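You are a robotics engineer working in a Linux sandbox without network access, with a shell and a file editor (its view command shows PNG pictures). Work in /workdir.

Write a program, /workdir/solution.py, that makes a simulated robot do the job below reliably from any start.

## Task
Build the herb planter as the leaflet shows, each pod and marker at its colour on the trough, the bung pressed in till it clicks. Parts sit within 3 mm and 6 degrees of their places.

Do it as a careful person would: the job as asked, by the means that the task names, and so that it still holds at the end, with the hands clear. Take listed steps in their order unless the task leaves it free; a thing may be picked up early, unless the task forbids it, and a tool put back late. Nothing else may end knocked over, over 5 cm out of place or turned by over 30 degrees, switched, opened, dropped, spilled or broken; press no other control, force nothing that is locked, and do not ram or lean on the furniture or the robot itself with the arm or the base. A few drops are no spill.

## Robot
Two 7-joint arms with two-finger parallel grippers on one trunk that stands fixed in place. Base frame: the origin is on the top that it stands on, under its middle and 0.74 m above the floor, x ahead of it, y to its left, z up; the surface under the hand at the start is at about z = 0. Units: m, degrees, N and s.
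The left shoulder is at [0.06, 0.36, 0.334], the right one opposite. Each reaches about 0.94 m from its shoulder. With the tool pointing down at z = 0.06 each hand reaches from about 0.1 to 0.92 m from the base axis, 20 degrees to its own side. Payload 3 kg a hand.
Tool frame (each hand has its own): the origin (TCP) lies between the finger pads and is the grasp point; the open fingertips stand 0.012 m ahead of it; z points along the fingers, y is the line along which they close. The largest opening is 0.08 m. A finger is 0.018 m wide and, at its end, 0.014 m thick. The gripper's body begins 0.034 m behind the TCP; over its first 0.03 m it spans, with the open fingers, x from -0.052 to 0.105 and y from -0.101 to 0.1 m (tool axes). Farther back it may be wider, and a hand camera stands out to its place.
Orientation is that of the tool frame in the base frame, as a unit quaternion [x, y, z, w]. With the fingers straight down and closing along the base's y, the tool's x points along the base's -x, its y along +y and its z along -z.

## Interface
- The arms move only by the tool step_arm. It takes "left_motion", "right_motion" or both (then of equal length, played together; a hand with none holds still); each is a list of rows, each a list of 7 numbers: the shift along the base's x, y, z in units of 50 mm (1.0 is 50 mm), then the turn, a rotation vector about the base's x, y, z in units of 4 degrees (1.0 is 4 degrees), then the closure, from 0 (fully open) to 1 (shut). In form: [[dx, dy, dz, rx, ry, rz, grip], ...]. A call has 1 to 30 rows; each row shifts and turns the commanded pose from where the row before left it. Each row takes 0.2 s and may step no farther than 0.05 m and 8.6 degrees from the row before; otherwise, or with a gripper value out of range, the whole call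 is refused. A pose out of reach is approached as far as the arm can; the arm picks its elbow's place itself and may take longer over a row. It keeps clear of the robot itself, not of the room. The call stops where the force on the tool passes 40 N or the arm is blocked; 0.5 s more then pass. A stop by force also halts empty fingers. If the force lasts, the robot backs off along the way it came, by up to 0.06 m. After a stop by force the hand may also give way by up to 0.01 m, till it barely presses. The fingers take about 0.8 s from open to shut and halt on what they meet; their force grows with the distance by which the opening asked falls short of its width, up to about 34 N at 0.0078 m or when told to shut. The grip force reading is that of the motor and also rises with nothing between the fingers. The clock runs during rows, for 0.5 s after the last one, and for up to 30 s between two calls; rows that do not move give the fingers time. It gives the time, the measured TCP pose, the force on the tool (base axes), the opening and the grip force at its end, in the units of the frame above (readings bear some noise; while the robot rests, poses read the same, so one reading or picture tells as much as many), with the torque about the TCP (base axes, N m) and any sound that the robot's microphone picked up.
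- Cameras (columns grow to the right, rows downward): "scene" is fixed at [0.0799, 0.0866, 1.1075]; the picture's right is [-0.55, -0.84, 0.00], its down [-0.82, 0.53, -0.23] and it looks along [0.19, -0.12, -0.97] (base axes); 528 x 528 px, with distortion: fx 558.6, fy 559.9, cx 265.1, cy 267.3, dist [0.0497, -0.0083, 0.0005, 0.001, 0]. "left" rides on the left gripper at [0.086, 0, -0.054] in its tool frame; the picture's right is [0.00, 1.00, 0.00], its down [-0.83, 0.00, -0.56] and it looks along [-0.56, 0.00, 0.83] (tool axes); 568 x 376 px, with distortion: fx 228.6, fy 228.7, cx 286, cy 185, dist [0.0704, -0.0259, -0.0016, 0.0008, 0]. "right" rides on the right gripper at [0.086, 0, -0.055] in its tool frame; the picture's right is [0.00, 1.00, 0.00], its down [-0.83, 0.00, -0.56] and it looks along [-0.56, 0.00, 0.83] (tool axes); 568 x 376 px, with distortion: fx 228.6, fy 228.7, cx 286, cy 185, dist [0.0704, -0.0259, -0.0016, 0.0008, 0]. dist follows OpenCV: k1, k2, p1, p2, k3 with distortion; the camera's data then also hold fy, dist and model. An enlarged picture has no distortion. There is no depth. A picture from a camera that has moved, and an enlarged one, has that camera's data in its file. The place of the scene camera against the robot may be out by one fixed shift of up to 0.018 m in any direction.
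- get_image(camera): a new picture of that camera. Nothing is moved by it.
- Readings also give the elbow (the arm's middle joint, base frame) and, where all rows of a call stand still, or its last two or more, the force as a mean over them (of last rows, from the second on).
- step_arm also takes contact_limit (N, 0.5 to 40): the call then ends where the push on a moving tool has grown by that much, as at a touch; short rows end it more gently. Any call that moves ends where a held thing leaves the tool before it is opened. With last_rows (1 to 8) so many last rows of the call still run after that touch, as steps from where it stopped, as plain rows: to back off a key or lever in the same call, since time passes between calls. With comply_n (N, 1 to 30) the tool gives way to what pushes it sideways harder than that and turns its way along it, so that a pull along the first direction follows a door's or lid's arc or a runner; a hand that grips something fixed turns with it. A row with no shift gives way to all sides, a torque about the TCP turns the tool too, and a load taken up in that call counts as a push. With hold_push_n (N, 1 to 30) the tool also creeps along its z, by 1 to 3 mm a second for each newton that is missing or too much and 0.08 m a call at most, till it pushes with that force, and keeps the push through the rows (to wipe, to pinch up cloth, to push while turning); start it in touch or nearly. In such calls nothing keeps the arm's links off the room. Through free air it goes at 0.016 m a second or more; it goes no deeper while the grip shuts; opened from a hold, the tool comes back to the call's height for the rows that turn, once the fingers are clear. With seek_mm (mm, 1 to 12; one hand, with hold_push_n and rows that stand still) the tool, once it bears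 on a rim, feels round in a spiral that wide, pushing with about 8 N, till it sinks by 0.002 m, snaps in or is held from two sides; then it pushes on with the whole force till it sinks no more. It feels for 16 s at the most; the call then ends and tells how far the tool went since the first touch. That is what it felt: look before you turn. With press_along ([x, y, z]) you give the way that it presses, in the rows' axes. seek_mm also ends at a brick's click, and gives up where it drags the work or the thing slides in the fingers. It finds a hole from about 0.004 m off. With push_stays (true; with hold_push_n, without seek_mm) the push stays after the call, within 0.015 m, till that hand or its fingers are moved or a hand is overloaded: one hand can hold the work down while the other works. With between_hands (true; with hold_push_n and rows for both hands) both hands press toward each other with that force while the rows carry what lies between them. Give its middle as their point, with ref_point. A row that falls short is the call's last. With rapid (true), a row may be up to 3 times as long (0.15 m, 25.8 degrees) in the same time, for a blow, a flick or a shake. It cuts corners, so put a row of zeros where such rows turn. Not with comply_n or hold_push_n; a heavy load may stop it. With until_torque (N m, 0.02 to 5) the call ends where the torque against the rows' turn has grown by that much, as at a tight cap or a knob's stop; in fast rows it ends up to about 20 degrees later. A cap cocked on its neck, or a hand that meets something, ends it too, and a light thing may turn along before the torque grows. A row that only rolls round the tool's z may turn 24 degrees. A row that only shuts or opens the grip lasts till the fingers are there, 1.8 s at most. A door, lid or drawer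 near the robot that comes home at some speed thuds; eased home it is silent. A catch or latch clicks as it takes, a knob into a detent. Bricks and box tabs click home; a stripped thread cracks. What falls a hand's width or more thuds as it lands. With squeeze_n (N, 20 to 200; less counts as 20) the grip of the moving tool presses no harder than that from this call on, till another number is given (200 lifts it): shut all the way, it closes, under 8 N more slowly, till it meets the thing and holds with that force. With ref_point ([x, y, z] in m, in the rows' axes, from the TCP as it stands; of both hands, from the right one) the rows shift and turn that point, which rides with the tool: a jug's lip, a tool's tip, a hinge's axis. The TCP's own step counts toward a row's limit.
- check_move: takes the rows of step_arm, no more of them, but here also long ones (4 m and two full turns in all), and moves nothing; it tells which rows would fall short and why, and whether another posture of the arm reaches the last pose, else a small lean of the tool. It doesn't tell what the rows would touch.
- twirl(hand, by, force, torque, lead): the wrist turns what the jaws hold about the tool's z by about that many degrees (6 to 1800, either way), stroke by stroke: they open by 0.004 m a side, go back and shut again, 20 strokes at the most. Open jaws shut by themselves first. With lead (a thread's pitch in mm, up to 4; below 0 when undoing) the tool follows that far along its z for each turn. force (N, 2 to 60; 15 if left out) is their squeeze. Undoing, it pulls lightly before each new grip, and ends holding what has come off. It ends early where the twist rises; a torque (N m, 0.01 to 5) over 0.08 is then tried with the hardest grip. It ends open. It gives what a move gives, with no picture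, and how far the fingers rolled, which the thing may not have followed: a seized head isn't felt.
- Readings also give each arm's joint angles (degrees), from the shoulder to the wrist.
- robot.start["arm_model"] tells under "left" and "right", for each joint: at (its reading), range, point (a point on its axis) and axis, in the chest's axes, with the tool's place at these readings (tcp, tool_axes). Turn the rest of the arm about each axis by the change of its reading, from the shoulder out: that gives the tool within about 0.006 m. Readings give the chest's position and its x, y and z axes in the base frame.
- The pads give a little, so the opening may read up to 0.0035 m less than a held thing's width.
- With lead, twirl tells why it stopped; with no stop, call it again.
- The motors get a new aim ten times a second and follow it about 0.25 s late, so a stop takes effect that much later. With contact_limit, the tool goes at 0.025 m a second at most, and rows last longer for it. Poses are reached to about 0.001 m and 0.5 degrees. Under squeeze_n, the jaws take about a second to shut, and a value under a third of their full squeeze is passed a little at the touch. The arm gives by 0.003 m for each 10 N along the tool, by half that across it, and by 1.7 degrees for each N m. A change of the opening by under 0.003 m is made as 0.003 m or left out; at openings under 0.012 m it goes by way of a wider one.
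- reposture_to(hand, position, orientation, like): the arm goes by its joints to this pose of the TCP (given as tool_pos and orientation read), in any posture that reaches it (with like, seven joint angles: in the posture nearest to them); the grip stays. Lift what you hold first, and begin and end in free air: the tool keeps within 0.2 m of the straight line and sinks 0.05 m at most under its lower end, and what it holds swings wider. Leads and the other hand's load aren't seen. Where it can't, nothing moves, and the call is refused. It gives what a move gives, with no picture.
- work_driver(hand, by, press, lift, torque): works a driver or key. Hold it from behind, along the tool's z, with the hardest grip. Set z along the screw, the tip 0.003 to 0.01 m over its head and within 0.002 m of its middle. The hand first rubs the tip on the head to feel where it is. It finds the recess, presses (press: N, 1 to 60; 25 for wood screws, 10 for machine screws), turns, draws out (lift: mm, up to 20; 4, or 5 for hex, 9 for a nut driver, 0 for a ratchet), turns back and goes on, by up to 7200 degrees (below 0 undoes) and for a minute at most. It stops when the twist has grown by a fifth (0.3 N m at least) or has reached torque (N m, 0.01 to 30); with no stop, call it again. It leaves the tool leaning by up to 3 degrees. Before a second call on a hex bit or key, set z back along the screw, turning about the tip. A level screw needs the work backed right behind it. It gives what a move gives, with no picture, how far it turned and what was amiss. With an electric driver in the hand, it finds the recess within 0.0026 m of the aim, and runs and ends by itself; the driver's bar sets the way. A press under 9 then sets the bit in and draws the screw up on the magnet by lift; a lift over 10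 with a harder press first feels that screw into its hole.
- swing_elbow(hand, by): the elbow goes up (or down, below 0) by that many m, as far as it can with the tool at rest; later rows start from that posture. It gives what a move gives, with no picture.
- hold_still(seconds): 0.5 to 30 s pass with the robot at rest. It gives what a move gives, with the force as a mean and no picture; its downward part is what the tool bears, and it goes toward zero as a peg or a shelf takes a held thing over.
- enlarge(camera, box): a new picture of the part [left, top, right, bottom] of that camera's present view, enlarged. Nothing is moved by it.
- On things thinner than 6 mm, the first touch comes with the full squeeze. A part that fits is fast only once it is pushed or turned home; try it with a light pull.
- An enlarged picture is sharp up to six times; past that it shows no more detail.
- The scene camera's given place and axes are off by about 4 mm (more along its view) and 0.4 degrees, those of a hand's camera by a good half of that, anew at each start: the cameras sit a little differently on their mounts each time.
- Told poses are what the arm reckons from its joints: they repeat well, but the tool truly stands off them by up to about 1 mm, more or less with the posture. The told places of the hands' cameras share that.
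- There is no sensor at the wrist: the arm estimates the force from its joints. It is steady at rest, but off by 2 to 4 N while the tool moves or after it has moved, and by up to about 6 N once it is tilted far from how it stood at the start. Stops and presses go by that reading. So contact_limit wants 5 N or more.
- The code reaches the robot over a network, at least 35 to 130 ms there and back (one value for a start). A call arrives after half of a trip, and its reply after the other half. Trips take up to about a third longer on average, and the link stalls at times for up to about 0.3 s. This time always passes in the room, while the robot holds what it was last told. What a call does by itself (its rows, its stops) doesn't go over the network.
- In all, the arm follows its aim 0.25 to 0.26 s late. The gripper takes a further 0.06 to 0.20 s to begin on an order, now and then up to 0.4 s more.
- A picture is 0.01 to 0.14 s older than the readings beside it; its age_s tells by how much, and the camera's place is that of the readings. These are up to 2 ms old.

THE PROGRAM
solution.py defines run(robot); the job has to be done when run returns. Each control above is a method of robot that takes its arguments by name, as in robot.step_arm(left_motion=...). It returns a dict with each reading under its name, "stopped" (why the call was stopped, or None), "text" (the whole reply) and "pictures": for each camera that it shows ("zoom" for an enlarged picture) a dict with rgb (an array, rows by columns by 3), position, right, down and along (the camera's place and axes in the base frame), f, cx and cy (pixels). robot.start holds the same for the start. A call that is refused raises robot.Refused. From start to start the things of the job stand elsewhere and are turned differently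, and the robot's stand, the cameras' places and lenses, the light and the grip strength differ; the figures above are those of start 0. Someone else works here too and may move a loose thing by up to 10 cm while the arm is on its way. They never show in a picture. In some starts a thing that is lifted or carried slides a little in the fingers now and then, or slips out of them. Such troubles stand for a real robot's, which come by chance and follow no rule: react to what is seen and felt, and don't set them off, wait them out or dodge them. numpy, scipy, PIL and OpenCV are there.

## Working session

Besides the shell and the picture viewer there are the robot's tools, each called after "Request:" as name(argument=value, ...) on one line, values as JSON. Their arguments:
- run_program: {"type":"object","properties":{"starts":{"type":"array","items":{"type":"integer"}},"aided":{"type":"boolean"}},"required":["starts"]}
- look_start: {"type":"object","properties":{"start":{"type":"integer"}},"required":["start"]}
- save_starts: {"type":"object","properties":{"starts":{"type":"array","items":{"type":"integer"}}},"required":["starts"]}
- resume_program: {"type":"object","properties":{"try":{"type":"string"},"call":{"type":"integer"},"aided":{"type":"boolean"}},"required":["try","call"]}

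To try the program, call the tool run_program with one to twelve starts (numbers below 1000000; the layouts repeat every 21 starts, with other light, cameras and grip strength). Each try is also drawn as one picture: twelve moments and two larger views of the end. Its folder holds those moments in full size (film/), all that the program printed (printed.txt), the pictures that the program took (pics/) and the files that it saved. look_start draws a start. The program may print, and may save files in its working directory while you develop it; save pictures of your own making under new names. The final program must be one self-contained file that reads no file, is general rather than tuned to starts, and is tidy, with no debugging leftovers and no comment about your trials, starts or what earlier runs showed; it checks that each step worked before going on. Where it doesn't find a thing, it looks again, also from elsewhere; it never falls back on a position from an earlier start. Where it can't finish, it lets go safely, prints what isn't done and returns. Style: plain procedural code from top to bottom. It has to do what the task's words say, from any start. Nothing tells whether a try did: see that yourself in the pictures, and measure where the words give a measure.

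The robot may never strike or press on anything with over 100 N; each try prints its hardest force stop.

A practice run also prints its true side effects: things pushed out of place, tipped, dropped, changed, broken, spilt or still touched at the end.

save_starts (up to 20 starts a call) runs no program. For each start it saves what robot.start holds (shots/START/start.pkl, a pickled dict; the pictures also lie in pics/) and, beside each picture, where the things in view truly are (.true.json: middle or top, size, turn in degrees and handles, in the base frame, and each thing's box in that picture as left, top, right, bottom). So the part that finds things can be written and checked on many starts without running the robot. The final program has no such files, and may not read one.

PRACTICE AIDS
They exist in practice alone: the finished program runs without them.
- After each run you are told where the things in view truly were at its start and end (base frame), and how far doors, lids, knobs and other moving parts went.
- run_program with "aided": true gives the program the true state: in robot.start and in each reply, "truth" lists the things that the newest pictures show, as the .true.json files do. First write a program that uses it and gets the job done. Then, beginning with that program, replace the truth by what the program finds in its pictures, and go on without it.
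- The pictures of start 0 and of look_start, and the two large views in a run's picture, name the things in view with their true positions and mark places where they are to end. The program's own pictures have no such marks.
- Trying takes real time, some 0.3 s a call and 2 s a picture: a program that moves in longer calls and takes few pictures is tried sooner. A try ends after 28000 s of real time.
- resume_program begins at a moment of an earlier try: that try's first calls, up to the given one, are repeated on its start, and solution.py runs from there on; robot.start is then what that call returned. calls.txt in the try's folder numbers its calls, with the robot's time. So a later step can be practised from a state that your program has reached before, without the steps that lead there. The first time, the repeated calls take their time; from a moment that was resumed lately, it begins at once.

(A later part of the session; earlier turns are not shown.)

```bash
cd /workdir; ls; wc -l src/*.py dev/*.py; cat dev/build.sh; cat src/00_head.py src/10_math.py src/20_parts.py
```

```text
dev
pics
runs
shots
solution.py
src
start0
     6 src/00_head.py
   149 src/10_math.py
   123 src/20_parts.py
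    52 src/25_scene.py
    80 src/30_kin.py
   129 src/32_clear.py
   128 src/40_move.py
    75 src/50_cam.py
    68 src/55_colour.py
   191 src/60_fit.py
   210 src/65_find.py
   171 src/70_plan.py
    77 src/75_survey.py
   208 src/80_handle.py
    85 src/90_run.py
    19 dev/c1.py
    18 dev/c2.py
    18 dev/c3.py
    35 dev/dims.py
    19 dev/e1.py
    28 dev/e2.py
    35 dev/e3.py
    31 dev/e4.py
    62 dev/e5.py
    14 dev/e6.py
    64 dev/e7.py
    20 dev/e8.py
    23 dev/f1.py
    10 dev/f2.py
    23 dev/f3.py
    14 dev/f4.py
     8 dev/f5.py
    17 dev/f6.py
    25 dev/f7.py
    36 dev/lib.py
     4 dev/m1.py
    20 dev/m10.py
    16 dev/m2.py
     9 dev/m3.py
    17 dev/m4.py
     9 dev/m5.py
    38 dev/m6.py
    10 dev/m7.py
    14 dev/m8.py
    11 dev/m9.py
    83 dev/meas.py
    10 dev/mont.py
     9 dev/ov.py
    21 dev/p1.py
    14 dev/show.py
    10 dev/sv.py
    10 dev/t1.py
     8 dev/t2.py
    62 dev/tail.py
    14 dev/x1.py
    44 dev/xlib.py
  2704 total
#!/bin/bash
# usage: build.sh [extra files]  -> solution.py
cd /workdir
python3 - "$@" <<'P'
import glob,sys
s='\n\n'.join(open(f).read() for f in sorted(glob.glob('src/*.py')))
for f in sys.argv[1:]: s+=open(f).read()
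open('solution.py','w').write(s)
compile(s,'solution.py','exec'); print(len(s.splitlines()),'lines')
P
"""Builds the herb planter with two arms. Lengths are in mm and angles in degrees throughout."""
from functools import lru_cache

import cv2
import numpy as np
from scipy.spatial.transform import Rotation
# ---------------------------------------------------------------- small geometry

UP = np.array([0.0, 0.0, 1.0])
DOWN = np.diag([-1.0, 1.0, -1.0])


def unit(v):
    v = np.asarray(v, float)
    return v / np.maximum(np.linalg.norm(v, axis=-1, keepdims=True), 1e-12)


def rot(axis, degrees):
    """Rotation matrices about the axis 0, 1 or 2."""
    a = np.radians(np.asarray(degrees, float))
    m = np.zeros(a.shape + (3, 3))
    i, j = (axis + 1) % 3, (axis + 2) % 3
    m[..., axis, axis] = 1
    m[..., i, i] = m[..., j, j] = np.cos(a)
    m[..., j, i] = np.sin(a)
    m[..., i, j] = -np.sin(a)
    return m


def turn(vector):
    return Rotation.from_rotvec(vector, degrees=True).as_matrix()


def turn_between(start, end):
    return Rotation.from_matrix(end[:3, :3] @ start[:3, :3].T).as_rotvec(degrees=True)


def frame(place=(0, 0, 0), axes=np.eye(3)):
    """4 x 4 poses from places and axes."""
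    place, axes = np.asarray(place, float), np.asarray(axes, float)
    pose = np.zeros(np.broadcast_shapes(place.shape[:-1], axes.shape[:-2]) + (4, 4))
    pose[..., :3, :3], pose[..., :3, 3], pose[..., 3, 3] = axes, place, 1
    return pose


def inverse(pose):
    back = np.swapaxes(pose[..., :3, :3], -1, -2)
    return frame(-(back @ pose[..., :3, 3:])[..., 0], back)


def carry(pose, points):
    """Points given in a frame, expressed outside it."""
    points = np.asarray(points, float)
    if pose.ndim == 2:
        return points @ pose[:3, :3].T + pose[:3, 3]
    return points @ np.swapaxes(pose[..., :3, :3], -1, -2) + pose[..., None, :3, 3]


def shifted(pose, by):
    pose = pose.copy()
    pose[..., :3, 3] += by
    return pose


def tip_onto(start, end):
    """The least rotation that takes one direction to another."""
    start, end = unit(start), unit(end)
    axis = np.cross(start, end)
    if np.linalg.norm(axis) < 1e-9:
        axis = np.cross(start, [0.8, 0.6, 0.01])
    return turn(unit(axis) * angle(start, end))


def angle(a, b):
    return np.degrees(np.arccos(np.clip((unit(a) * unit(b)).sum(-1), -1, 1)))


def heading(direction):
    return np.degrees(np.arctan2(direction[1], direction[0]))


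def wrapped(degrees):
    return (degrees + 180) % 360 - 180


def box(low, high):
    low, high = np.array(low, float), np.array(high, float)
    return 'box', frame((low + high) / 2), (high - low) / 2


def drum(radius, bottom, top, x=0, y=0, top_radius=None):
    return 'drum', frame([x, y, (bottom + top) / 2]), np.array([radius, top_radius or radius, (top - bottom) / 2])


def placed(pose, solids):
    return [(shape, pose @ at, size) for shape, at, size in solids]


def distance(solids, points, cap=1000.0):
    """Signed distance from points to the nearest of some boxes and drums, up to a cap."""
    flat = points.reshape(-1, 3).astype(np.float32)
    best = np.full(len(flat), cap, np.float32)
    columns = np.ascontiguousarray(flat.T)
    low, high = columns.min(1), columns.max(1)
    for shape, at, size in solids:
        reach = np.abs(at[:3, :3]) @ (size if shape == 'box' else [size[:2].max(), size[:2].max(), size[2]]) + cap
        if (at[:3, 3] - reach > high).any() or (at[:3, 3] + reach < low).any():
            continue
        near = np.abs(columns[0] - np.float32(at[0, 3])) < reach[0]
        near &= np.abs(columns[1] - np.float32(at[1, 3])) < reach[1]
        near &= np.abs(columns[2] - np.float32(at[2, 3])) < reach[2]
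        index = np.flatnonzero(near)
        x, y, z = at[:3, :3].T @ (columns[:, index] - at[:3, 3:])
        if shape == 'drum':
            over = np.array([np.hypot(x, y) - np.interp(z, [-size[2], size[2]], size[:2]), np.abs(z) - size[2]])
        else:
            over = np.abs([x, y, z]) - size[:, None]
        gap = np.sqrt((np.maximum(over, 0) ** 2).sum(0)) + np.minimum(over.max(0), 0)
        best[index] = np.minimum(best[index], gap)
    return best.reshape(points.shape[:-1])


def ray_entry(solid, eye, directions):
    """How far rays go before they enter a solid; infinite where they miss it."""
    shape, at, size = solid
    start, way = (eye - at[:3, 3]) @ at[:3, :3], directions @ at[:3, :3] + 1e-12
    one, two = (-size - start) / way, (size - start) / way
    near, far = np.minimum(one, two), np.maximum(one, two)
    if shape == 'box':
        depth = near.max(1)
        return np.where((depth <= far.min(1)) & (depth > 0), depth, np.inf)
    slope = (size[1] - size[0]) / (2 * size[2])
    radius, growth = size[:2].mean() + slope * start[2], slope * way[:, 2]
    a, b = (way[:, :2] ** 2).sum(1) - growth ** 2, way[:, :2] @ start[:2] - radius * growth
    c = start[:2] @ start[:2] - radius ** 2
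    near, far, square = near[:, 2], far[:, 2], b * b - a * c
    side = (-b - np.sqrt(np.abs(square))) / (a + 1e-15)
    depth = np.where(a * near ** 2 + 2 * b * near + c <= 0, near,
                     np.where((square > 0) & (side >= near) & (side <= far), side, np.inf))
    return np.where(depth > 0, depth, np.inf)


def hidden(solids, eye, points):
    """Which points lie behind a solid, seen from the eye."""
    ranges = np.linalg.norm(points - eye, axis=1)
    directions = (points - eye) / ranges[:, None]
    covered = np.zeros(len(points), bool)
    if len(solids) and len(points):
        centres = np.array([at[:3, 3] for _, at, _ in solids]) - eye
        along = np.clip(centres @ directions.T, 0, ranges)
        misses = (centres ** 2).sum(1)[:, None] - along * (2 * centres @ directions.T - along)
        for solid, miss in zip(solids, misses.min(1)):
            if miss < solid[2] @ solid[2]:
                covered |= ray_entry(solid, eye, directions) < ranges - 1
    return covered
# ---------------------------------------------------------------- the kit

HERBS = ('green', 'purple', 'yellow')
TOP = 72.0
MAT_TOP = 10.0
PITCH = 66.0


def slab(length, width, bottom, top, x=0, y=0):
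    return box([x - length / 2, y - width / 2, bottom], [x + length / 2, y + width / 2, top])


def hole(radius, height, x=0, y=0):
    return 'mark', drum(radius, height - 0.02, height + 0.02, x, y)


# Each kind of part as coloured pieces, standing upright on its own origin. A mark is drawn on a face.
PIECES = {
    'trough': [('trough', slab(330, 105, TOP - 0.1, TOP)), ('mark', slab(200.7, 58.7, TOP, TOP + 0.02, 0, 8)),
               hole(7.18, TOP, -148, 8), hole(7.18, TOP, 148, 8), hole(10.9, TOP, -121, -30), hole(10.07, TOP, 121, -30)]
    + [('mark', slab(12.5, 4.5, TOP, TOP + 0.02, k * PITCH, -39)) for k in (-1, 0, 1)],
    'plate': [('cream', slab(200, 58, 0, 15))] + [hole(21.4, z, k * PITCH) for k in (-1, 0, 1) for z in (0, 15)],
    'basket': [('black', drum(26, 47, 55)), ('black', drum(21, 43, 47)), ('black', drum(16.7, 0, 43, top_radius=21)),
               hole(19.2, 55)],
    'dome': [('cream', drum(8, 39, 52)), ('cream', drum(8, 52, 53, top_radius=7)), ('clear', drum(29.5, 0, 34)),
             ('clear', drum(29.5, 34, 39, top_radius=24))],
    'bung': [('orange', drum(13.75, 8, 20)), ('orange', drum(13.75, 20, 21, top_radius=12.75)),
             ('orange', drum(10.6, 1.5, 8)), ('orange', drum(9.1, 0, 1.5, top_radius=10.6))],
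    'tube': [('teal', drum(7, 2, 82)), ('clear', drum(9.8, 0, 84))],
    'float': [('red', drum(6.25, 78, 100)), ('red', drum(2.5, 22, 78)), ('white', drum(6.5, 0, 22))],
    'post': [('wood', drum(7, 2, 158)), ('wood', drum(5.5, 0, 2, top_radius=7)), ('wood', drum(4, 158, 168.5)),
             ('wood', drum(4, 168.5, 170, top_radius=2.7))],
    'bar': [('white', slab(330, 32, 0, 13)), ('mark', slab(241, 8, 13, 13.02))]
    + [hole(4.57, z, x) for x in (-148, 148) for z in (0, 13)],
    'leaflet': [('cream', slab(420, 0.2, 5, 315))],
}
for herb in HERBS:
    PIECES[herb + ' pod'] = [(herb, drum(17.3, 54, 62)), (herb, drum(17.3, 62, 63, top_radius=16.3)),
                             ('brown', drum(17.28, 43, 54)), ('brown', drum(13.4, 0, 43, top_radius=17.28))]
    PIECES[herb + ' marker'] = [(herb, slab(34, 4, 16, 46)), (herb, slab(12, 4, 0, 16))]


def solids_of(kind):
    return [solid for colour, solid in PIECES[kind] if colour != 'mark']


@lru_cache(None)
def corners_of(kind):
    """The corners of the box that just holds a part."""
    halves = [(at[:3, 3], size if shape == 'box' else np.array([size[:2].max(), size[:2].max(), size[2]]))
              for shape, at, size in solids_of(kind)]
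    ends = np.min([middle - half for middle, half in halves], 0), np.max([middle + half for middle, half in halves], 0)
    return np.array([[ends[i][0], ends[j][1], ends[k][2]] for i in (0, 1) for j in (0, 1) for k in (0, 1)])


def middle_of(kind):
    return corners_of(kind).mean(0)


def span_of(kind):
    return np.ptp(corners_of(kind), axis=0).max()


# The mat, the stands of the lamp bar, the holders and what stands in them, in the frame of the trough as it is found.
GROUND = [box([-400, -141, -5], [385, 158, MAT_TOP])] + [slab(14, 24, 10, 48, u, 117.3) for u in (-125, 125)]
HOLDERS = ([drum(13, 10, 28, -290, 72), drum(13, 10, 28, -355, 72), drum(12, 10, 28, -355, -28), drum(15, 10, 28, -355, -93)]
           + [slab(42, 14, 10, 27, -290, v) for v in (2, -53, -108)] + [drum(22, 10, 19, -225, v) for v in (-92.5, -17.5, 57.5)])
HOLDER_PLACES = {'post': [(-290, 72, 10), (-355, 72, 10)], 'float': [(-355, -28, 10)], 'tube': [(-355, -93, 10)],
                 'marker': [(-290, v, 11) for v in (2, -53, -108)], 'bar': [(0, 117.3, 49)]}
TROUGH_WALLS = [box([-165, -52.5, 0], [165, -21.4, TOP]), box([-165, 37.4, 0], [165, 52.5, TOP]), slab(330, 105, 0, 14),
                box([-165, -52.5, 0], [-100.4, 52.5, TOP]), box([100.4, -52.5, 0], [165, 52.5, TOP])]

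# Where each kind belongs on the trough (the height of its bottom) and the height of the rim that it has to pass.
SEAT_HEIGHTS = {'plate': (65.5, TOP), 'basket': (33.5, 80.5), 'pod': (36.5, 88.5), 'dome': (80.5, 100), 'marker': (56, TOP),
                'bung': (64, TOP), 'tube': (14, TOP), 'float': (16, 98), 'post': (50, TOP), 'bar': (208, 220)}

# The tilts at which each kind can come to rest.
RESTS = {'trough': [0], 'plate': [0, 90], 'basket': [0, 80, 180], 'dome': [0, 90, 139], 'bung': [0, 68, 90, 180], 'pod': [0, 86, 180],
         'tube': [0, 90], 'float': [0, 90], 'post': [0, 90], 'bar': [0, 90, 180], 'marker': [0, 90]}


def family(kind):
    return kind.split()[-1]


def depth_of(kind):
    """How far a part goes down from the rim to its seat."""
    bottom, rim = SEAT_HEIGHTS[family(kind)]
    return rim - bottom


def is_round(kind):
    return solids_of(kind)[0][0] == 'drum'


@lru_cache(None)
def surface_of(kind, spacing=5.0):
    """Points all over a part's surface."""
    clouds = []
    for shape, at, size in solids_of(kind):
        steps = [np.linspace(-1, 1, int(2 * half / spacing) + 2) for half in size]
        if shape == 'box':
            cloud = np.stack(np.meshgrid(*steps), -1).reshape(-1, 3)
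            cloud = cloud[np.abs(cloud).max(1) == 1] * size
        else:
            around = np.linspace(0, 2 * np.pi, 4 * int(1.5 * size[0] / spacing + 2), endpoint=False)
            rings = [(np.interp(z, [-1, 1], size[:2]), z * size[2]) for z in steps[2]]
            rings += [(share * size[k], z * size[2]) for k, z in enumerate((-1, 1)) for share in (0.3, 0.65)]
            cloud = np.array([(r * np.cos(a), r * np.sin(a), z) for r, z in rings for a in around])
        clouds.append(carry(at, cloud))
    return np.vstack(clouds)


def tilt_of(pose):
    return angle(pose[..., :3, 2], UP)


def resting(kind, tilt, yaw, spot):
    """A part's pose with its middle over a spot and its lowest point at the spot's height."""
    axes = rot(2, yaw) @ rot(0, tilt)
    place = np.array(spot, float) - axes @ middle_of(kind)
    place[2] = spot[2] - (surface_of(kind) @ axes[2]).min()
    return frame(place, axes)
```

```bash
cd /workdir; cat src/25_scene.py src/30_kin.py src/32_clear.py src/40_move.py
```

```text
# ---------------------------------------------------------------- what stands where

# What is known at the moment: the robot's last readings, the hands' state and the things' poses.
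now = {}

# The robot's own fixed parts and the table, and a layer over the table that travelling hands stay out of.
ROOM = ([box([-400, -1200, -100], [1000, 1200, 0]), box([-160, -35, 90], [82, 35, 150]),
         drum(52, 0, 100), box([-400, -35, 100], [30, 35, 450]), box([-400, -50, 450], [-40, 50, 1100])]
        + [drum(78, 0, 145, 60, y) for y in (-360, 360)]
        + [box([-100, y - 95, 0], [105, y + 95, 22]) for y in (-360, 360)]
        + [box([-100, y - 75, 0], [60, y + 75, 110]) for y in (-360, 360)])
LAYER = box([100, -700, 0], [700, 500, 76])

# Room left for the kit and the leaflet until they have been seen.
UNSEEN = [box([140, -600, 0], [520, 400, 110]), box([320, 80, 0], [460, 400, 185]), box([520, -450, 0], [800, 300, 200]),
          box([570, -450, 0], [800, 300, 320])]


class Setback(Exception):
    """Something did not go as planned, and the step has to be tried afresh."""


def things_around(part=None):
    """The trough and the parts whose places are known, but for one, as solids."""
    solids = [] if now['trough'] is None else placed(now['trough'], TROUGH_WALLS)
    for other in now['parts']:
        if other is not part and other['pose'] is not None:
            solids += placed(other['pose'], solids_of(other['kind']))
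    return solids


def solids_around(part=None):
    return ROOM + now['fixtures'] + things_around(part)


def support_gap(part, pose):
    """How far a part in this pose floats over what could bear it; negative where it sinks in."""
    bearers = ROOM[:1] + placed(now['mat'], GROUND) + things_around(part)
    return distance(bearers, carry(pose, surface_of(part['kind'])), 30).min()


def load_balls(kind, in_hand):
    points = carry(in_hand, surface_of(kind, 11.0))
    return np.hstack([points, np.full((len(points), 1), 2.0)])


def set_trough(pose):
    """Notes the trough's pose; the parts that sit on it go along."""
    for part in now['parts']:
        if part['seat'] is not None:
            part['pose'] = pose @ inverse(now['trough']) @ part['pose']
    now['trough'] = pose
# ---------------------------------------------------------------- the arms' kinematics

HANDS = ('left', 'right')
OTHER = {'left': 'right', 'right': 'left'}
SHOULDER = {'left': np.array([60.0, 360.0, 334.0]), 'right': np.array([60.0, -360.0, 334.0])}
SIGNS = {'left': np.array([-1, 1, -1, 1, -1, 1, -1]), 'right': np.ones(7)}
JOINT_LOW = np.array([-164.0, -99, -164, 6, -164, -33, -209])
JOINT_HIGH = np.array([164.0, 99, 164, 174, 164, 179, 119])
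REST = np.array([-70.0, -30, 0, 115, 0, 95, -30])
UPPER_ARM = np.array([82.5, 0, 316])
FOREARM = np.array([-82.5, 0, 384])
WRIST_TO_TCP = np.array([-88, 0, 207.1])


def link_frames(hand, joints):
    """Poses of the shoulder, upper arm, elbow, forearm, wrist and tool."""
    q = np.moveaxis(np.asarray(joints, float) * SIGNS[hand], -1, 0)
    shoulder = frame(SHOULDER[hand], rot(2, q[0]))
    upper = shoulder @ frame(axes=rot(1, q[1]) @ rot(2, q[2]))
    elbow = upper @ frame(UPPER_ARM, rot(1, q[3]))
    fore = elbow @ frame(FOREARM, rot(2, q[4]))
    wrist = fore @ frame(axes=rot(1, q[5]))
    return [shoulder, upper, elbow, fore, wrist, wrist @ frame(WRIST_TO_TCP, rot(2, q[6]))]


def tool_at(hand, joints):
    return link_frames(hand, joints)[-1]


def joint_room(joints):
    return np.minimum(joints - JOINT_LOW, JOINT_HIGH - joints).min(-1)


def postures(hand, pose, last=np.arange(-201.0, 112, 4)):
    """All postures within the joints' ranges that give a tool pose, for these angles of the last joint."""
    q7 = np.asarray(last, float) * SIGNS[hand][6]
    axes = pose[:3, :3] @ rot(2, -q7)
    back = SHOULDER[hand] - (pose[:3, 3] - axes @ WRIST_TO_TCP)
    a, b = np.linalg.norm(UPPER_ARM), np.linalg.norm(FOREARM)
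    bend = ((back ** 2).sum(1) - a * a - b * b) / (2 * a * b)
    q4 = np.degrees(np.arccos(np.clip(bend, -1, 1))) + angle(UPPER_ARM, FOREARM)
    in_elbow = -rot(1, -q4) @ UPPER_ARM - FOREARM
    in_wrist = np.einsum('nji,nj->ni', axes, back)
    sine = -in_wrist[:, 1] / in_elbow[:, 0]
    valid = (np.abs(bend) < 1) & (np.abs(sine) < 1)
    found = []
    first = np.degrees(np.arcsin(np.clip(sine, -1, 1)))
    for q5 in (first, wrapped(180 - first)):
        q6 = np.degrees(np.arctan2(np.cos(np.radians(q5)) * in_elbow[:, 0], in_elbow[:, 2])
                        - np.arctan2(in_wrist[:, 0], in_wrist[:, 2]))
        m = axes @ rot(1, -q6) @ rot(2, -q5) @ rot(1, -q4)
        for side in (1, -1):
            q1 = np.degrees(np.arctan2(side * m[:, 1, 2], side * m[:, 0, 2]))
            q2 = side * np.degrees(np.arccos(np.clip(m[:, 2, 2], -1, 1)))
            q3 = np.degrees(np.arctan2(side * m[:, 2, 1], -side * m[:, 2, 0]))
            found.append(np.stack([q1, q2, q3, q4, q5, wrapped(q6), q7], 1)[valid] * SIGNS[hand])
    found = np.concatenate(found)
    return found[joint_room(found) > 0]


def follow(hand, joints, poses):
    """The postures that small joint steps lead to along some tool poses, or None where they can't."""
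    q, track = np.array(joints, float), []
    for pose in poses:
        for _ in range(12):
            tools = tool_at(hand, q + np.vstack([np.zeros(7), np.eye(7) * 0.01]))
            miss = np.concatenate([pose[:3, 3] - tools[0, :3, 3], 4 * turn_between(tools[0], pose)])
            if np.linalg.norm(miss) < 0.3:
                break
            spin = tools[1:, :3, :3] @ tools[0, :3, :3].T
            rates = 100 * np.hstack([tools[1:, :3, 3] - tools[0, :3, 3], 4 * np.degrees(spin[:, [2, 0, 1], [1, 2, 0]])])
            free = np.clip(np.minimum(q - JOINT_LOW, JOINT_HIGH - q) / 10, 0.05, 1)[:, None] * rates
            step = free @ np.linalg.solve(rates.T @ free + 0.01 * np.eye(6), miss)
            q = q + step * min(1, 12 / np.abs(step).max())
        else:
            return None
        if joint_room(q) < 1.5:
            return None
        track.append(q)
    return np.array(track)
# ---------------------------------------------------------------- keeping clear

# Balls (x, y, z, radius) that fill the links, in the frames of link_frames.
LINK_BALLS = [
    [(0, 0, -190, 62), (0, 0, -130, 62), (0, -35, -65, 62), (0, -65, 0, 64), (0, 0, 0, 64), (0, 65, 0, 64)],
    [(0, 35, 65, 62), (0, 0, 125, 62), (0, 0, 185, 62), (20, 0, 240, 62), (55, 35, 285, 58), (82, 55, 316, 60)],
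    [(0, -55, 0, 60), (-40, -35, 40, 58), (-82, 0, 100, 60), (-82, 0, 160, 60)],
    [(0, 45, -180, 48), (0, 80, -130, 35), (0, 88, -80, 38), (0, 82, 0, 52), (0, 30, 0, 54)],
    [(0, 0, 0, 52), (-44, 0, 0, 48), (-88, 0, -35, 48), (-88, 0, 10, 48), (-88, 0, 55, 46)],
    [(0, 0, -135, 46), (0, -65, -125, 26), (0, 60, -112, 14), (0, 88, -105, 16)],
]
BALL_LINK = np.concatenate([[link] * len(balls) for link, balls in enumerate(LINK_BALLS)])
BALL_RADII = np.concatenate(LINK_BALLS)[:, 3]
PALM_BALLS = np.array(
    [(x, y, -42, 8) for x in (-12, 0, 12) for y in np.linspace(-92, 92, 19)]
    + [(0, y, z, 21) for z in (-60, -82) for y in np.linspace(-81, 81, 11)]
    + [(x, y, -50, 6) for x in (-47, -36) for y in (-11, 0, 11)]
    + [(-41, y, z, 14) for y in (-5, 5) for z in (-62, -76)]
    + [(92, -8, -66, 20), (92, 8, -66, 20), (35, 0, -90, 9), (50, 0, -84, 9), (65, 0, -78, 9)], float)
FINGER_BALLS = np.array(
    [(x, y, 9, 3) for x in (-4, 0, 4) for y in (3, 7, 11.5)]
    + [(x, y, z, 3) for x in (-6.5, 0, 6.5) for y in (3, 11.5) for z in (6, 0, -5)]
    + [(x, y, z, 4) for x in (-7, 0, 7) for y, z in ((15, -12), (21, -20), (22, -28))]
    + [(x, y, z, 4) for x in (-7, 7) for y, z in ((12, -13), (17, -24))], float)


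def finger_balls(opening):
    one = FINGER_BALLS + [0, opening / 2, 0, 0]
    return np.vstack([one, one * [1, -1, 1, 1]])


def ball_gap(solids, poses, balls, cap=40):
    """For each pose, the room between the balls that ride on it and the solids."""
    gaps = distance(solids, carry(poses, balls[:, :3]), cap + balls[:, 3].max()) - balls[:, 3]
    return np.minimum(gaps.min(-1), cap)


def arm_balls(hand, joints):
    frames = link_frames(hand, joints)
    centres = [carry(at, np.array(balls, float)[:, :3]) for at, balls in zip(frames, LINK_BALLS)]
    return np.concatenate(centres, -2), frames[-1]


def pair_gap(centres, radii, others, other_radii):
    apart = np.linalg.norm(centres[..., :, None, :] - others[..., None, :, :], axis=-1)
    return (apart - radii[:, None] - other_radii).min((-1, -2))


def arm_gap(hand, joints, solids, other_joints, load=None):
    """For each posture, the room between the arm's links and the room, the other arm and the arm itself."""
    centres, tools = arm_balls(hand, joints)
    moving = BALL_LINK > 0
    gap = (distance(solids, centres[:, moving], 110) - BALL_RADII[moving]).min(-1)
    hull = np.array([(0, y, -65, 42) for y in (-70, -25, 25, 70)] + [(92, 0, -66, 28), (-40, 0, -62, 24)]
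                    + [(0, y, -10, 26) for y in (-42, 0, 42)], float)
    others, other_tool = arm_balls(OTHER[hand], other_joints)
    others = np.vstack([others, carry(other_tool, hull[:, :3])])
    other_radii = np.concatenate([BALL_RADII, hull[:, 3]])
    if load is not None:
        hull = np.vstack([hull, load[::max(1, len(load) // 24)]])
    ends = np.concatenate([centres[:, BALL_LINK > 2], carry(tools, hull[:, :3])], 1)
    end_radii = np.concatenate([BALL_RADII[BALL_LINK > 2], hull[:, 3]])
    middle = (BALL_LINK == 1) | (BALL_LINK == 2)
    trunk = np.arange(len(BALL_LINK)) < 8
    return np.min([gap, pair_gap(ends, end_radii, others, other_radii) - 40,
                   pair_gap(centres[:, middle], BALL_RADII[middle], others, other_radii) - 45,
                   pair_gap(ends, end_radii, centres[:, trunk], BALL_RADII[trunk]) + 5], 0)


def posture_cost(hand, joints):
    """Low for a natural posture: elbow up, wrist not flipped, joints away from their ends."""
    elbow = link_frames(hand, joints)[2][..., 2, 3]
    room = np.minimum(joints - JOINT_LOW, JOINT_HIGH - joints)
    return ((np.maximum(0, 20 - room) ** 2).sum(-1) / 40 + np.maximum(0, 640 - elbow) / 30
            + np.abs(joints[..., [0, 2, 4]]).sum(-1) / 60 + np.maximum(0, 22 - joints[..., 3] + 30) / 3)


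def joint_line(start, end):
    count = int(np.abs(end - start).sum() / 2.5) + 2
    return start + np.linspace(0, 1, count)[:, None] * (end - start)


def line_is_free(hand, start, end, scene, margin):
    """Whether the arm, with its hand and load, passes from one posture to another with this margin."""
    joints = joint_line(start, end)
    tools = tool_at(hand, joints)
    if ball_gap(scene['solids'], tools, scene['balls']).min() < margin:
        return False
    return arm_gap(hand, joints[::2], scene['solids'], scene['other'], scene['load']).min() >= margin


def joint_route(hand, start, end, scene):
    """Postures to pass through from start to end, or None."""
    ends = np.array([start, end])
    room = min(ball_gap(scene['solids'], tool_at(hand, ends), scene['balls']).min(),
               arm_gap(hand, ends, scene['solids'], scene['other'], scene['load']).min())
    margin = min(14, room - 3)
    if line_is_free(hand, start, end, scene, margin):
        return [end]
    tools = tool_at(hand, ends)
    for rise in (30, 70, 120, 180):
        height = tools[:, 2, 3].max() + rise
        tracks = [follow(hand, q, [shifted(tool, UP * (height - tool[2, 3]) * k / 4) for k in range(1, 5)])
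                  for q, tool in zip(ends, tools)]
        stops = [track[-1] for track in tracks if track is not None]
        for middle in [[stop] for stop in stops] + [stops]:
            route = [start] + middle + [end]
            if all(line_is_free(hand, a, b, scene, margin) for a, b in zip(route, route[1:])):
                return route[1:]
    folded = [np.concatenate([q[:1], REST[1:6], q[6:]]) for q in ends]
    for middle in ([(folded[0] + folded[1]) / 2], folded[:1], folded[1:], folded):
        route = [start] + middle + [end]
        if all(line_is_free(hand, a, b, scene, margin) for a, b in zip(route, route[1:])):
            return route[1:]
    chance = np.random.default_rng(0)
    trees = [[[start]], [[end]]]
    for attempt in range(300):
        tree, far_tree = trees[attempt % 2], trees[1 - attempt % 2]
        aim = start + chance.random() * (end - start) + chance.normal(0, 15 + attempt / 6, 7)
        aim = np.clip(aim, JOINT_LOW + 8, JOINT_HIGH - 8)
        branch = min(tree, key=lambda path: np.abs(path[-1] - aim).sum())
        if tool_at(hand, aim)[2, 3] > 700 or not line_is_free(hand, branch[-1], aim, scene, margin):
            continue
        tree.append(branch + [aim])
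        for path in sorted(far_tree, key=lambda path: np.abs(path[-1] - aim).sum())[:3]:
            if line_is_free(hand, aim, path[-1], scene, margin):
                route = tree[-1] + path[::-1]
                return (route if attempt % 2 == 0 else route[::-1])[1:]
    return None
# ---------------------------------------------------------------- moving

def note(reply):
    if 'left_tool_pos' in reply:
        now['readings'] = reply
        now['seen tool'] = {}
    return reply


def reading(hand, name):
    return np.array(now['readings'][hand + '_' + name], float)


def joints_of(hand):
    return reading(hand, 'joint angles')


def opening_of(hand):
    return 1000 * float(reading(hand, 'opening'))


def tool_of(hand):
    """The tool's pose; a picture taken since the last move tells it more finely than the readings."""
    if hand in now['seen tool']:
        return now['seen tool'][hand]
    return frame(1000 * reading(hand, 'tool_pos') + now['tool offset'][hand],
                 Rotation.from_quat(reading(hand, 'orientation')).as_matrix())


def aim_of(hand):
    """The commanded pose, round which the tool scatters by some tenths of a mm and up to half a degree."""
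    return shifted(now['aim'][hand], now['tool offset'][hand])


def play(hand, rows, **options):
    """Runs rows of shifts (mm) and turns (degrees) and keeps track of the commanded pose; gives the reason for a stop."""
    rows = np.array(rows, float)
    rows[:, :3] = np.diff(rows[:, :3].cumsum(0).round(1), axis=0, prepend=0)
    for batch in np.split(rows, range(30, len(rows), 30)):
        motion = [[*(row[:3] / 50).tolist(), *(row[3:] / 4).tolist(), now['closure'][hand]] for row in batch]
        stopped = note(now['robot'].step_arm(**{hand + '_motion': motion}, **options))['stopped']
        path = [now['aim'][hand]]
        for step in np.repeat(batch / 8, 8, axis=0):
            path.append(frame(path[-1][:3, 3] + step[:3], turn(step[3:]) @ path[-1][:3, :3]))
        reached = shifted(tool_of(hand), -now['tool offset'][hand])
        nearest = min(path, key=lambda pose: np.linalg.norm((pose - reached)[:3, 3]))
        astray = np.linalg.norm((nearest - reached)[:3, 3]) > 2 or 'measured' in (stopped or '') or 'hold_push_n' in options
        now['aim'][hand] = reached if astray else nearest if stopped else path[-1]
        if stopped:
            return stopped
    return None


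def rows_to(start, end, stride):
    step = np.concatenate([end[:3, 3] - start[:3, 3], turn_between(start, end)])
    count = int(np.ceil(max(1, np.linalg.norm(step[:3]) / stride, np.linalg.norm(step[3:]) / 5)))
    return [step / count] * count


def set_jaws(hand, opening, **options):
    now['closure'][hand] = float(np.clip(1 - opening / 80, 0, 1))
    return play(hand, [np.zeros(6)] * (5 if opening else 7), **options)


def scene_for(hand, opening=None, other=None):
    """What a moving arm has to reckon with."""
    part = now['held'][hand]
    load = None if part is None else load_balls(part['kind'], part['in hand'])
    balls = [PALM_BALLS, finger_balls(opening_of(hand) if opening is None else opening)]
    return {'solids': solids_around(part) + [LAYER], 'load': load, 'other': joints_of(OTHER[hand]) if other is None else other,
            'balls': np.vstack(balls + ([] if load is None else [load]))}


def swing(hand, joints):
    """Goes to a posture by the joints, in legs short enough for the tool to stay near a straight line."""
    start = joints_of(hand)
    places = tool_at(hand, joint_line(start, joints))[:, :3, 3]
    chord = places[0] + np.linspace(0, 1, len(places))[:, None] * (places[-1] - places[0])
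    if np.linalg.norm(places - chord, axis=1).max() > 150 or places[:, 2].min() < places[[0, -1], 2].min() - 30:
        return swing(hand, (start + joints) / 2) and swing(hand, joints)
    pose = tool_at(hand, joints)
    try:
        reply = note(now['robot'].reposture_to(hand=hand, position=(pose[:3, 3] / 1000).tolist(), like=joints.tolist(),
                                               orientation=Rotation.from_matrix(pose[:3, :3]).as_quat().tolist()))
    except now['robot'].Refused as refusal:
        print('The %s arm would not go there: %s' % (hand, refusal))
        now['refused'][hand] = now['refused'][hand] + [joints]
        return False
    now['aim'][hand] = shifted(tool_of(hand), -now['tool offset'][hand]) if reply['stopped'] else pose
    return not reply['stopped']


def refusal_cost(hand, joints):
    """High for postures near those that the arm has refused to go to."""
    return sum(30 * (np.abs(joints - refused).max(-1) < 25) for refused in now['refused'][hand])


def travel(hand, joints):
    """Goes to a posture through free air; the other arm makes way where it has to."""
    if np.abs(joints - joints_of(hand)).max() < 1:
        return True
    scene = scene_for(hand)
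    in_the_way = arm_gap(hand, joint_line(joints_of(hand), joints)[::2], [], scene['other'], scene['load']).min() < 70
    if in_the_way and joints is not REST and np.abs(scene['other'] - REST).max() > 10:
        travel(OTHER[hand], REST)
        scene = scene_for(hand)
    route = joint_route(hand, joints_of(hand), joints, scene)
    return route is not None and all(swing(hand, stop) for stop in route)


def best_posture(hand, poses, costs=None):
    """The handiest free posture that gives one of these tool poses, or None."""
    scene = scene_for(hand, other=REST)
    poses = np.array(poses)
    costs = np.zeros(len(poses)) if costs is None else np.array(costs, float)
    free = ball_gap(scene['solids'], poses, scene['balls']) > 17
    options = [(postures(hand, pose, np.arange(-197.0, 108, 8)), cost) for pose, cost in zip(poses[free], costs[free])]
    if not options:
        return None
    joints = np.concatenate([found for found, _ in options])
    costs = np.concatenate([np.full(len(found), cost) for found, cost in options])
    costs = costs + posture_cost(hand, joints) + refusal_cost(hand, joints) + np.abs(joints - joints_of(hand)).max(-1) / 60
    joints = joints[np.argsort(costs)][:400]
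    joints = joints[joint_room(joints) > 4]
    if not len(joints):
        return None
    joints = joints[arm_gap(hand, joints, scene['solids'], REST, scene['load']) > 17]
    return joints[0] if len(joints) else None
```

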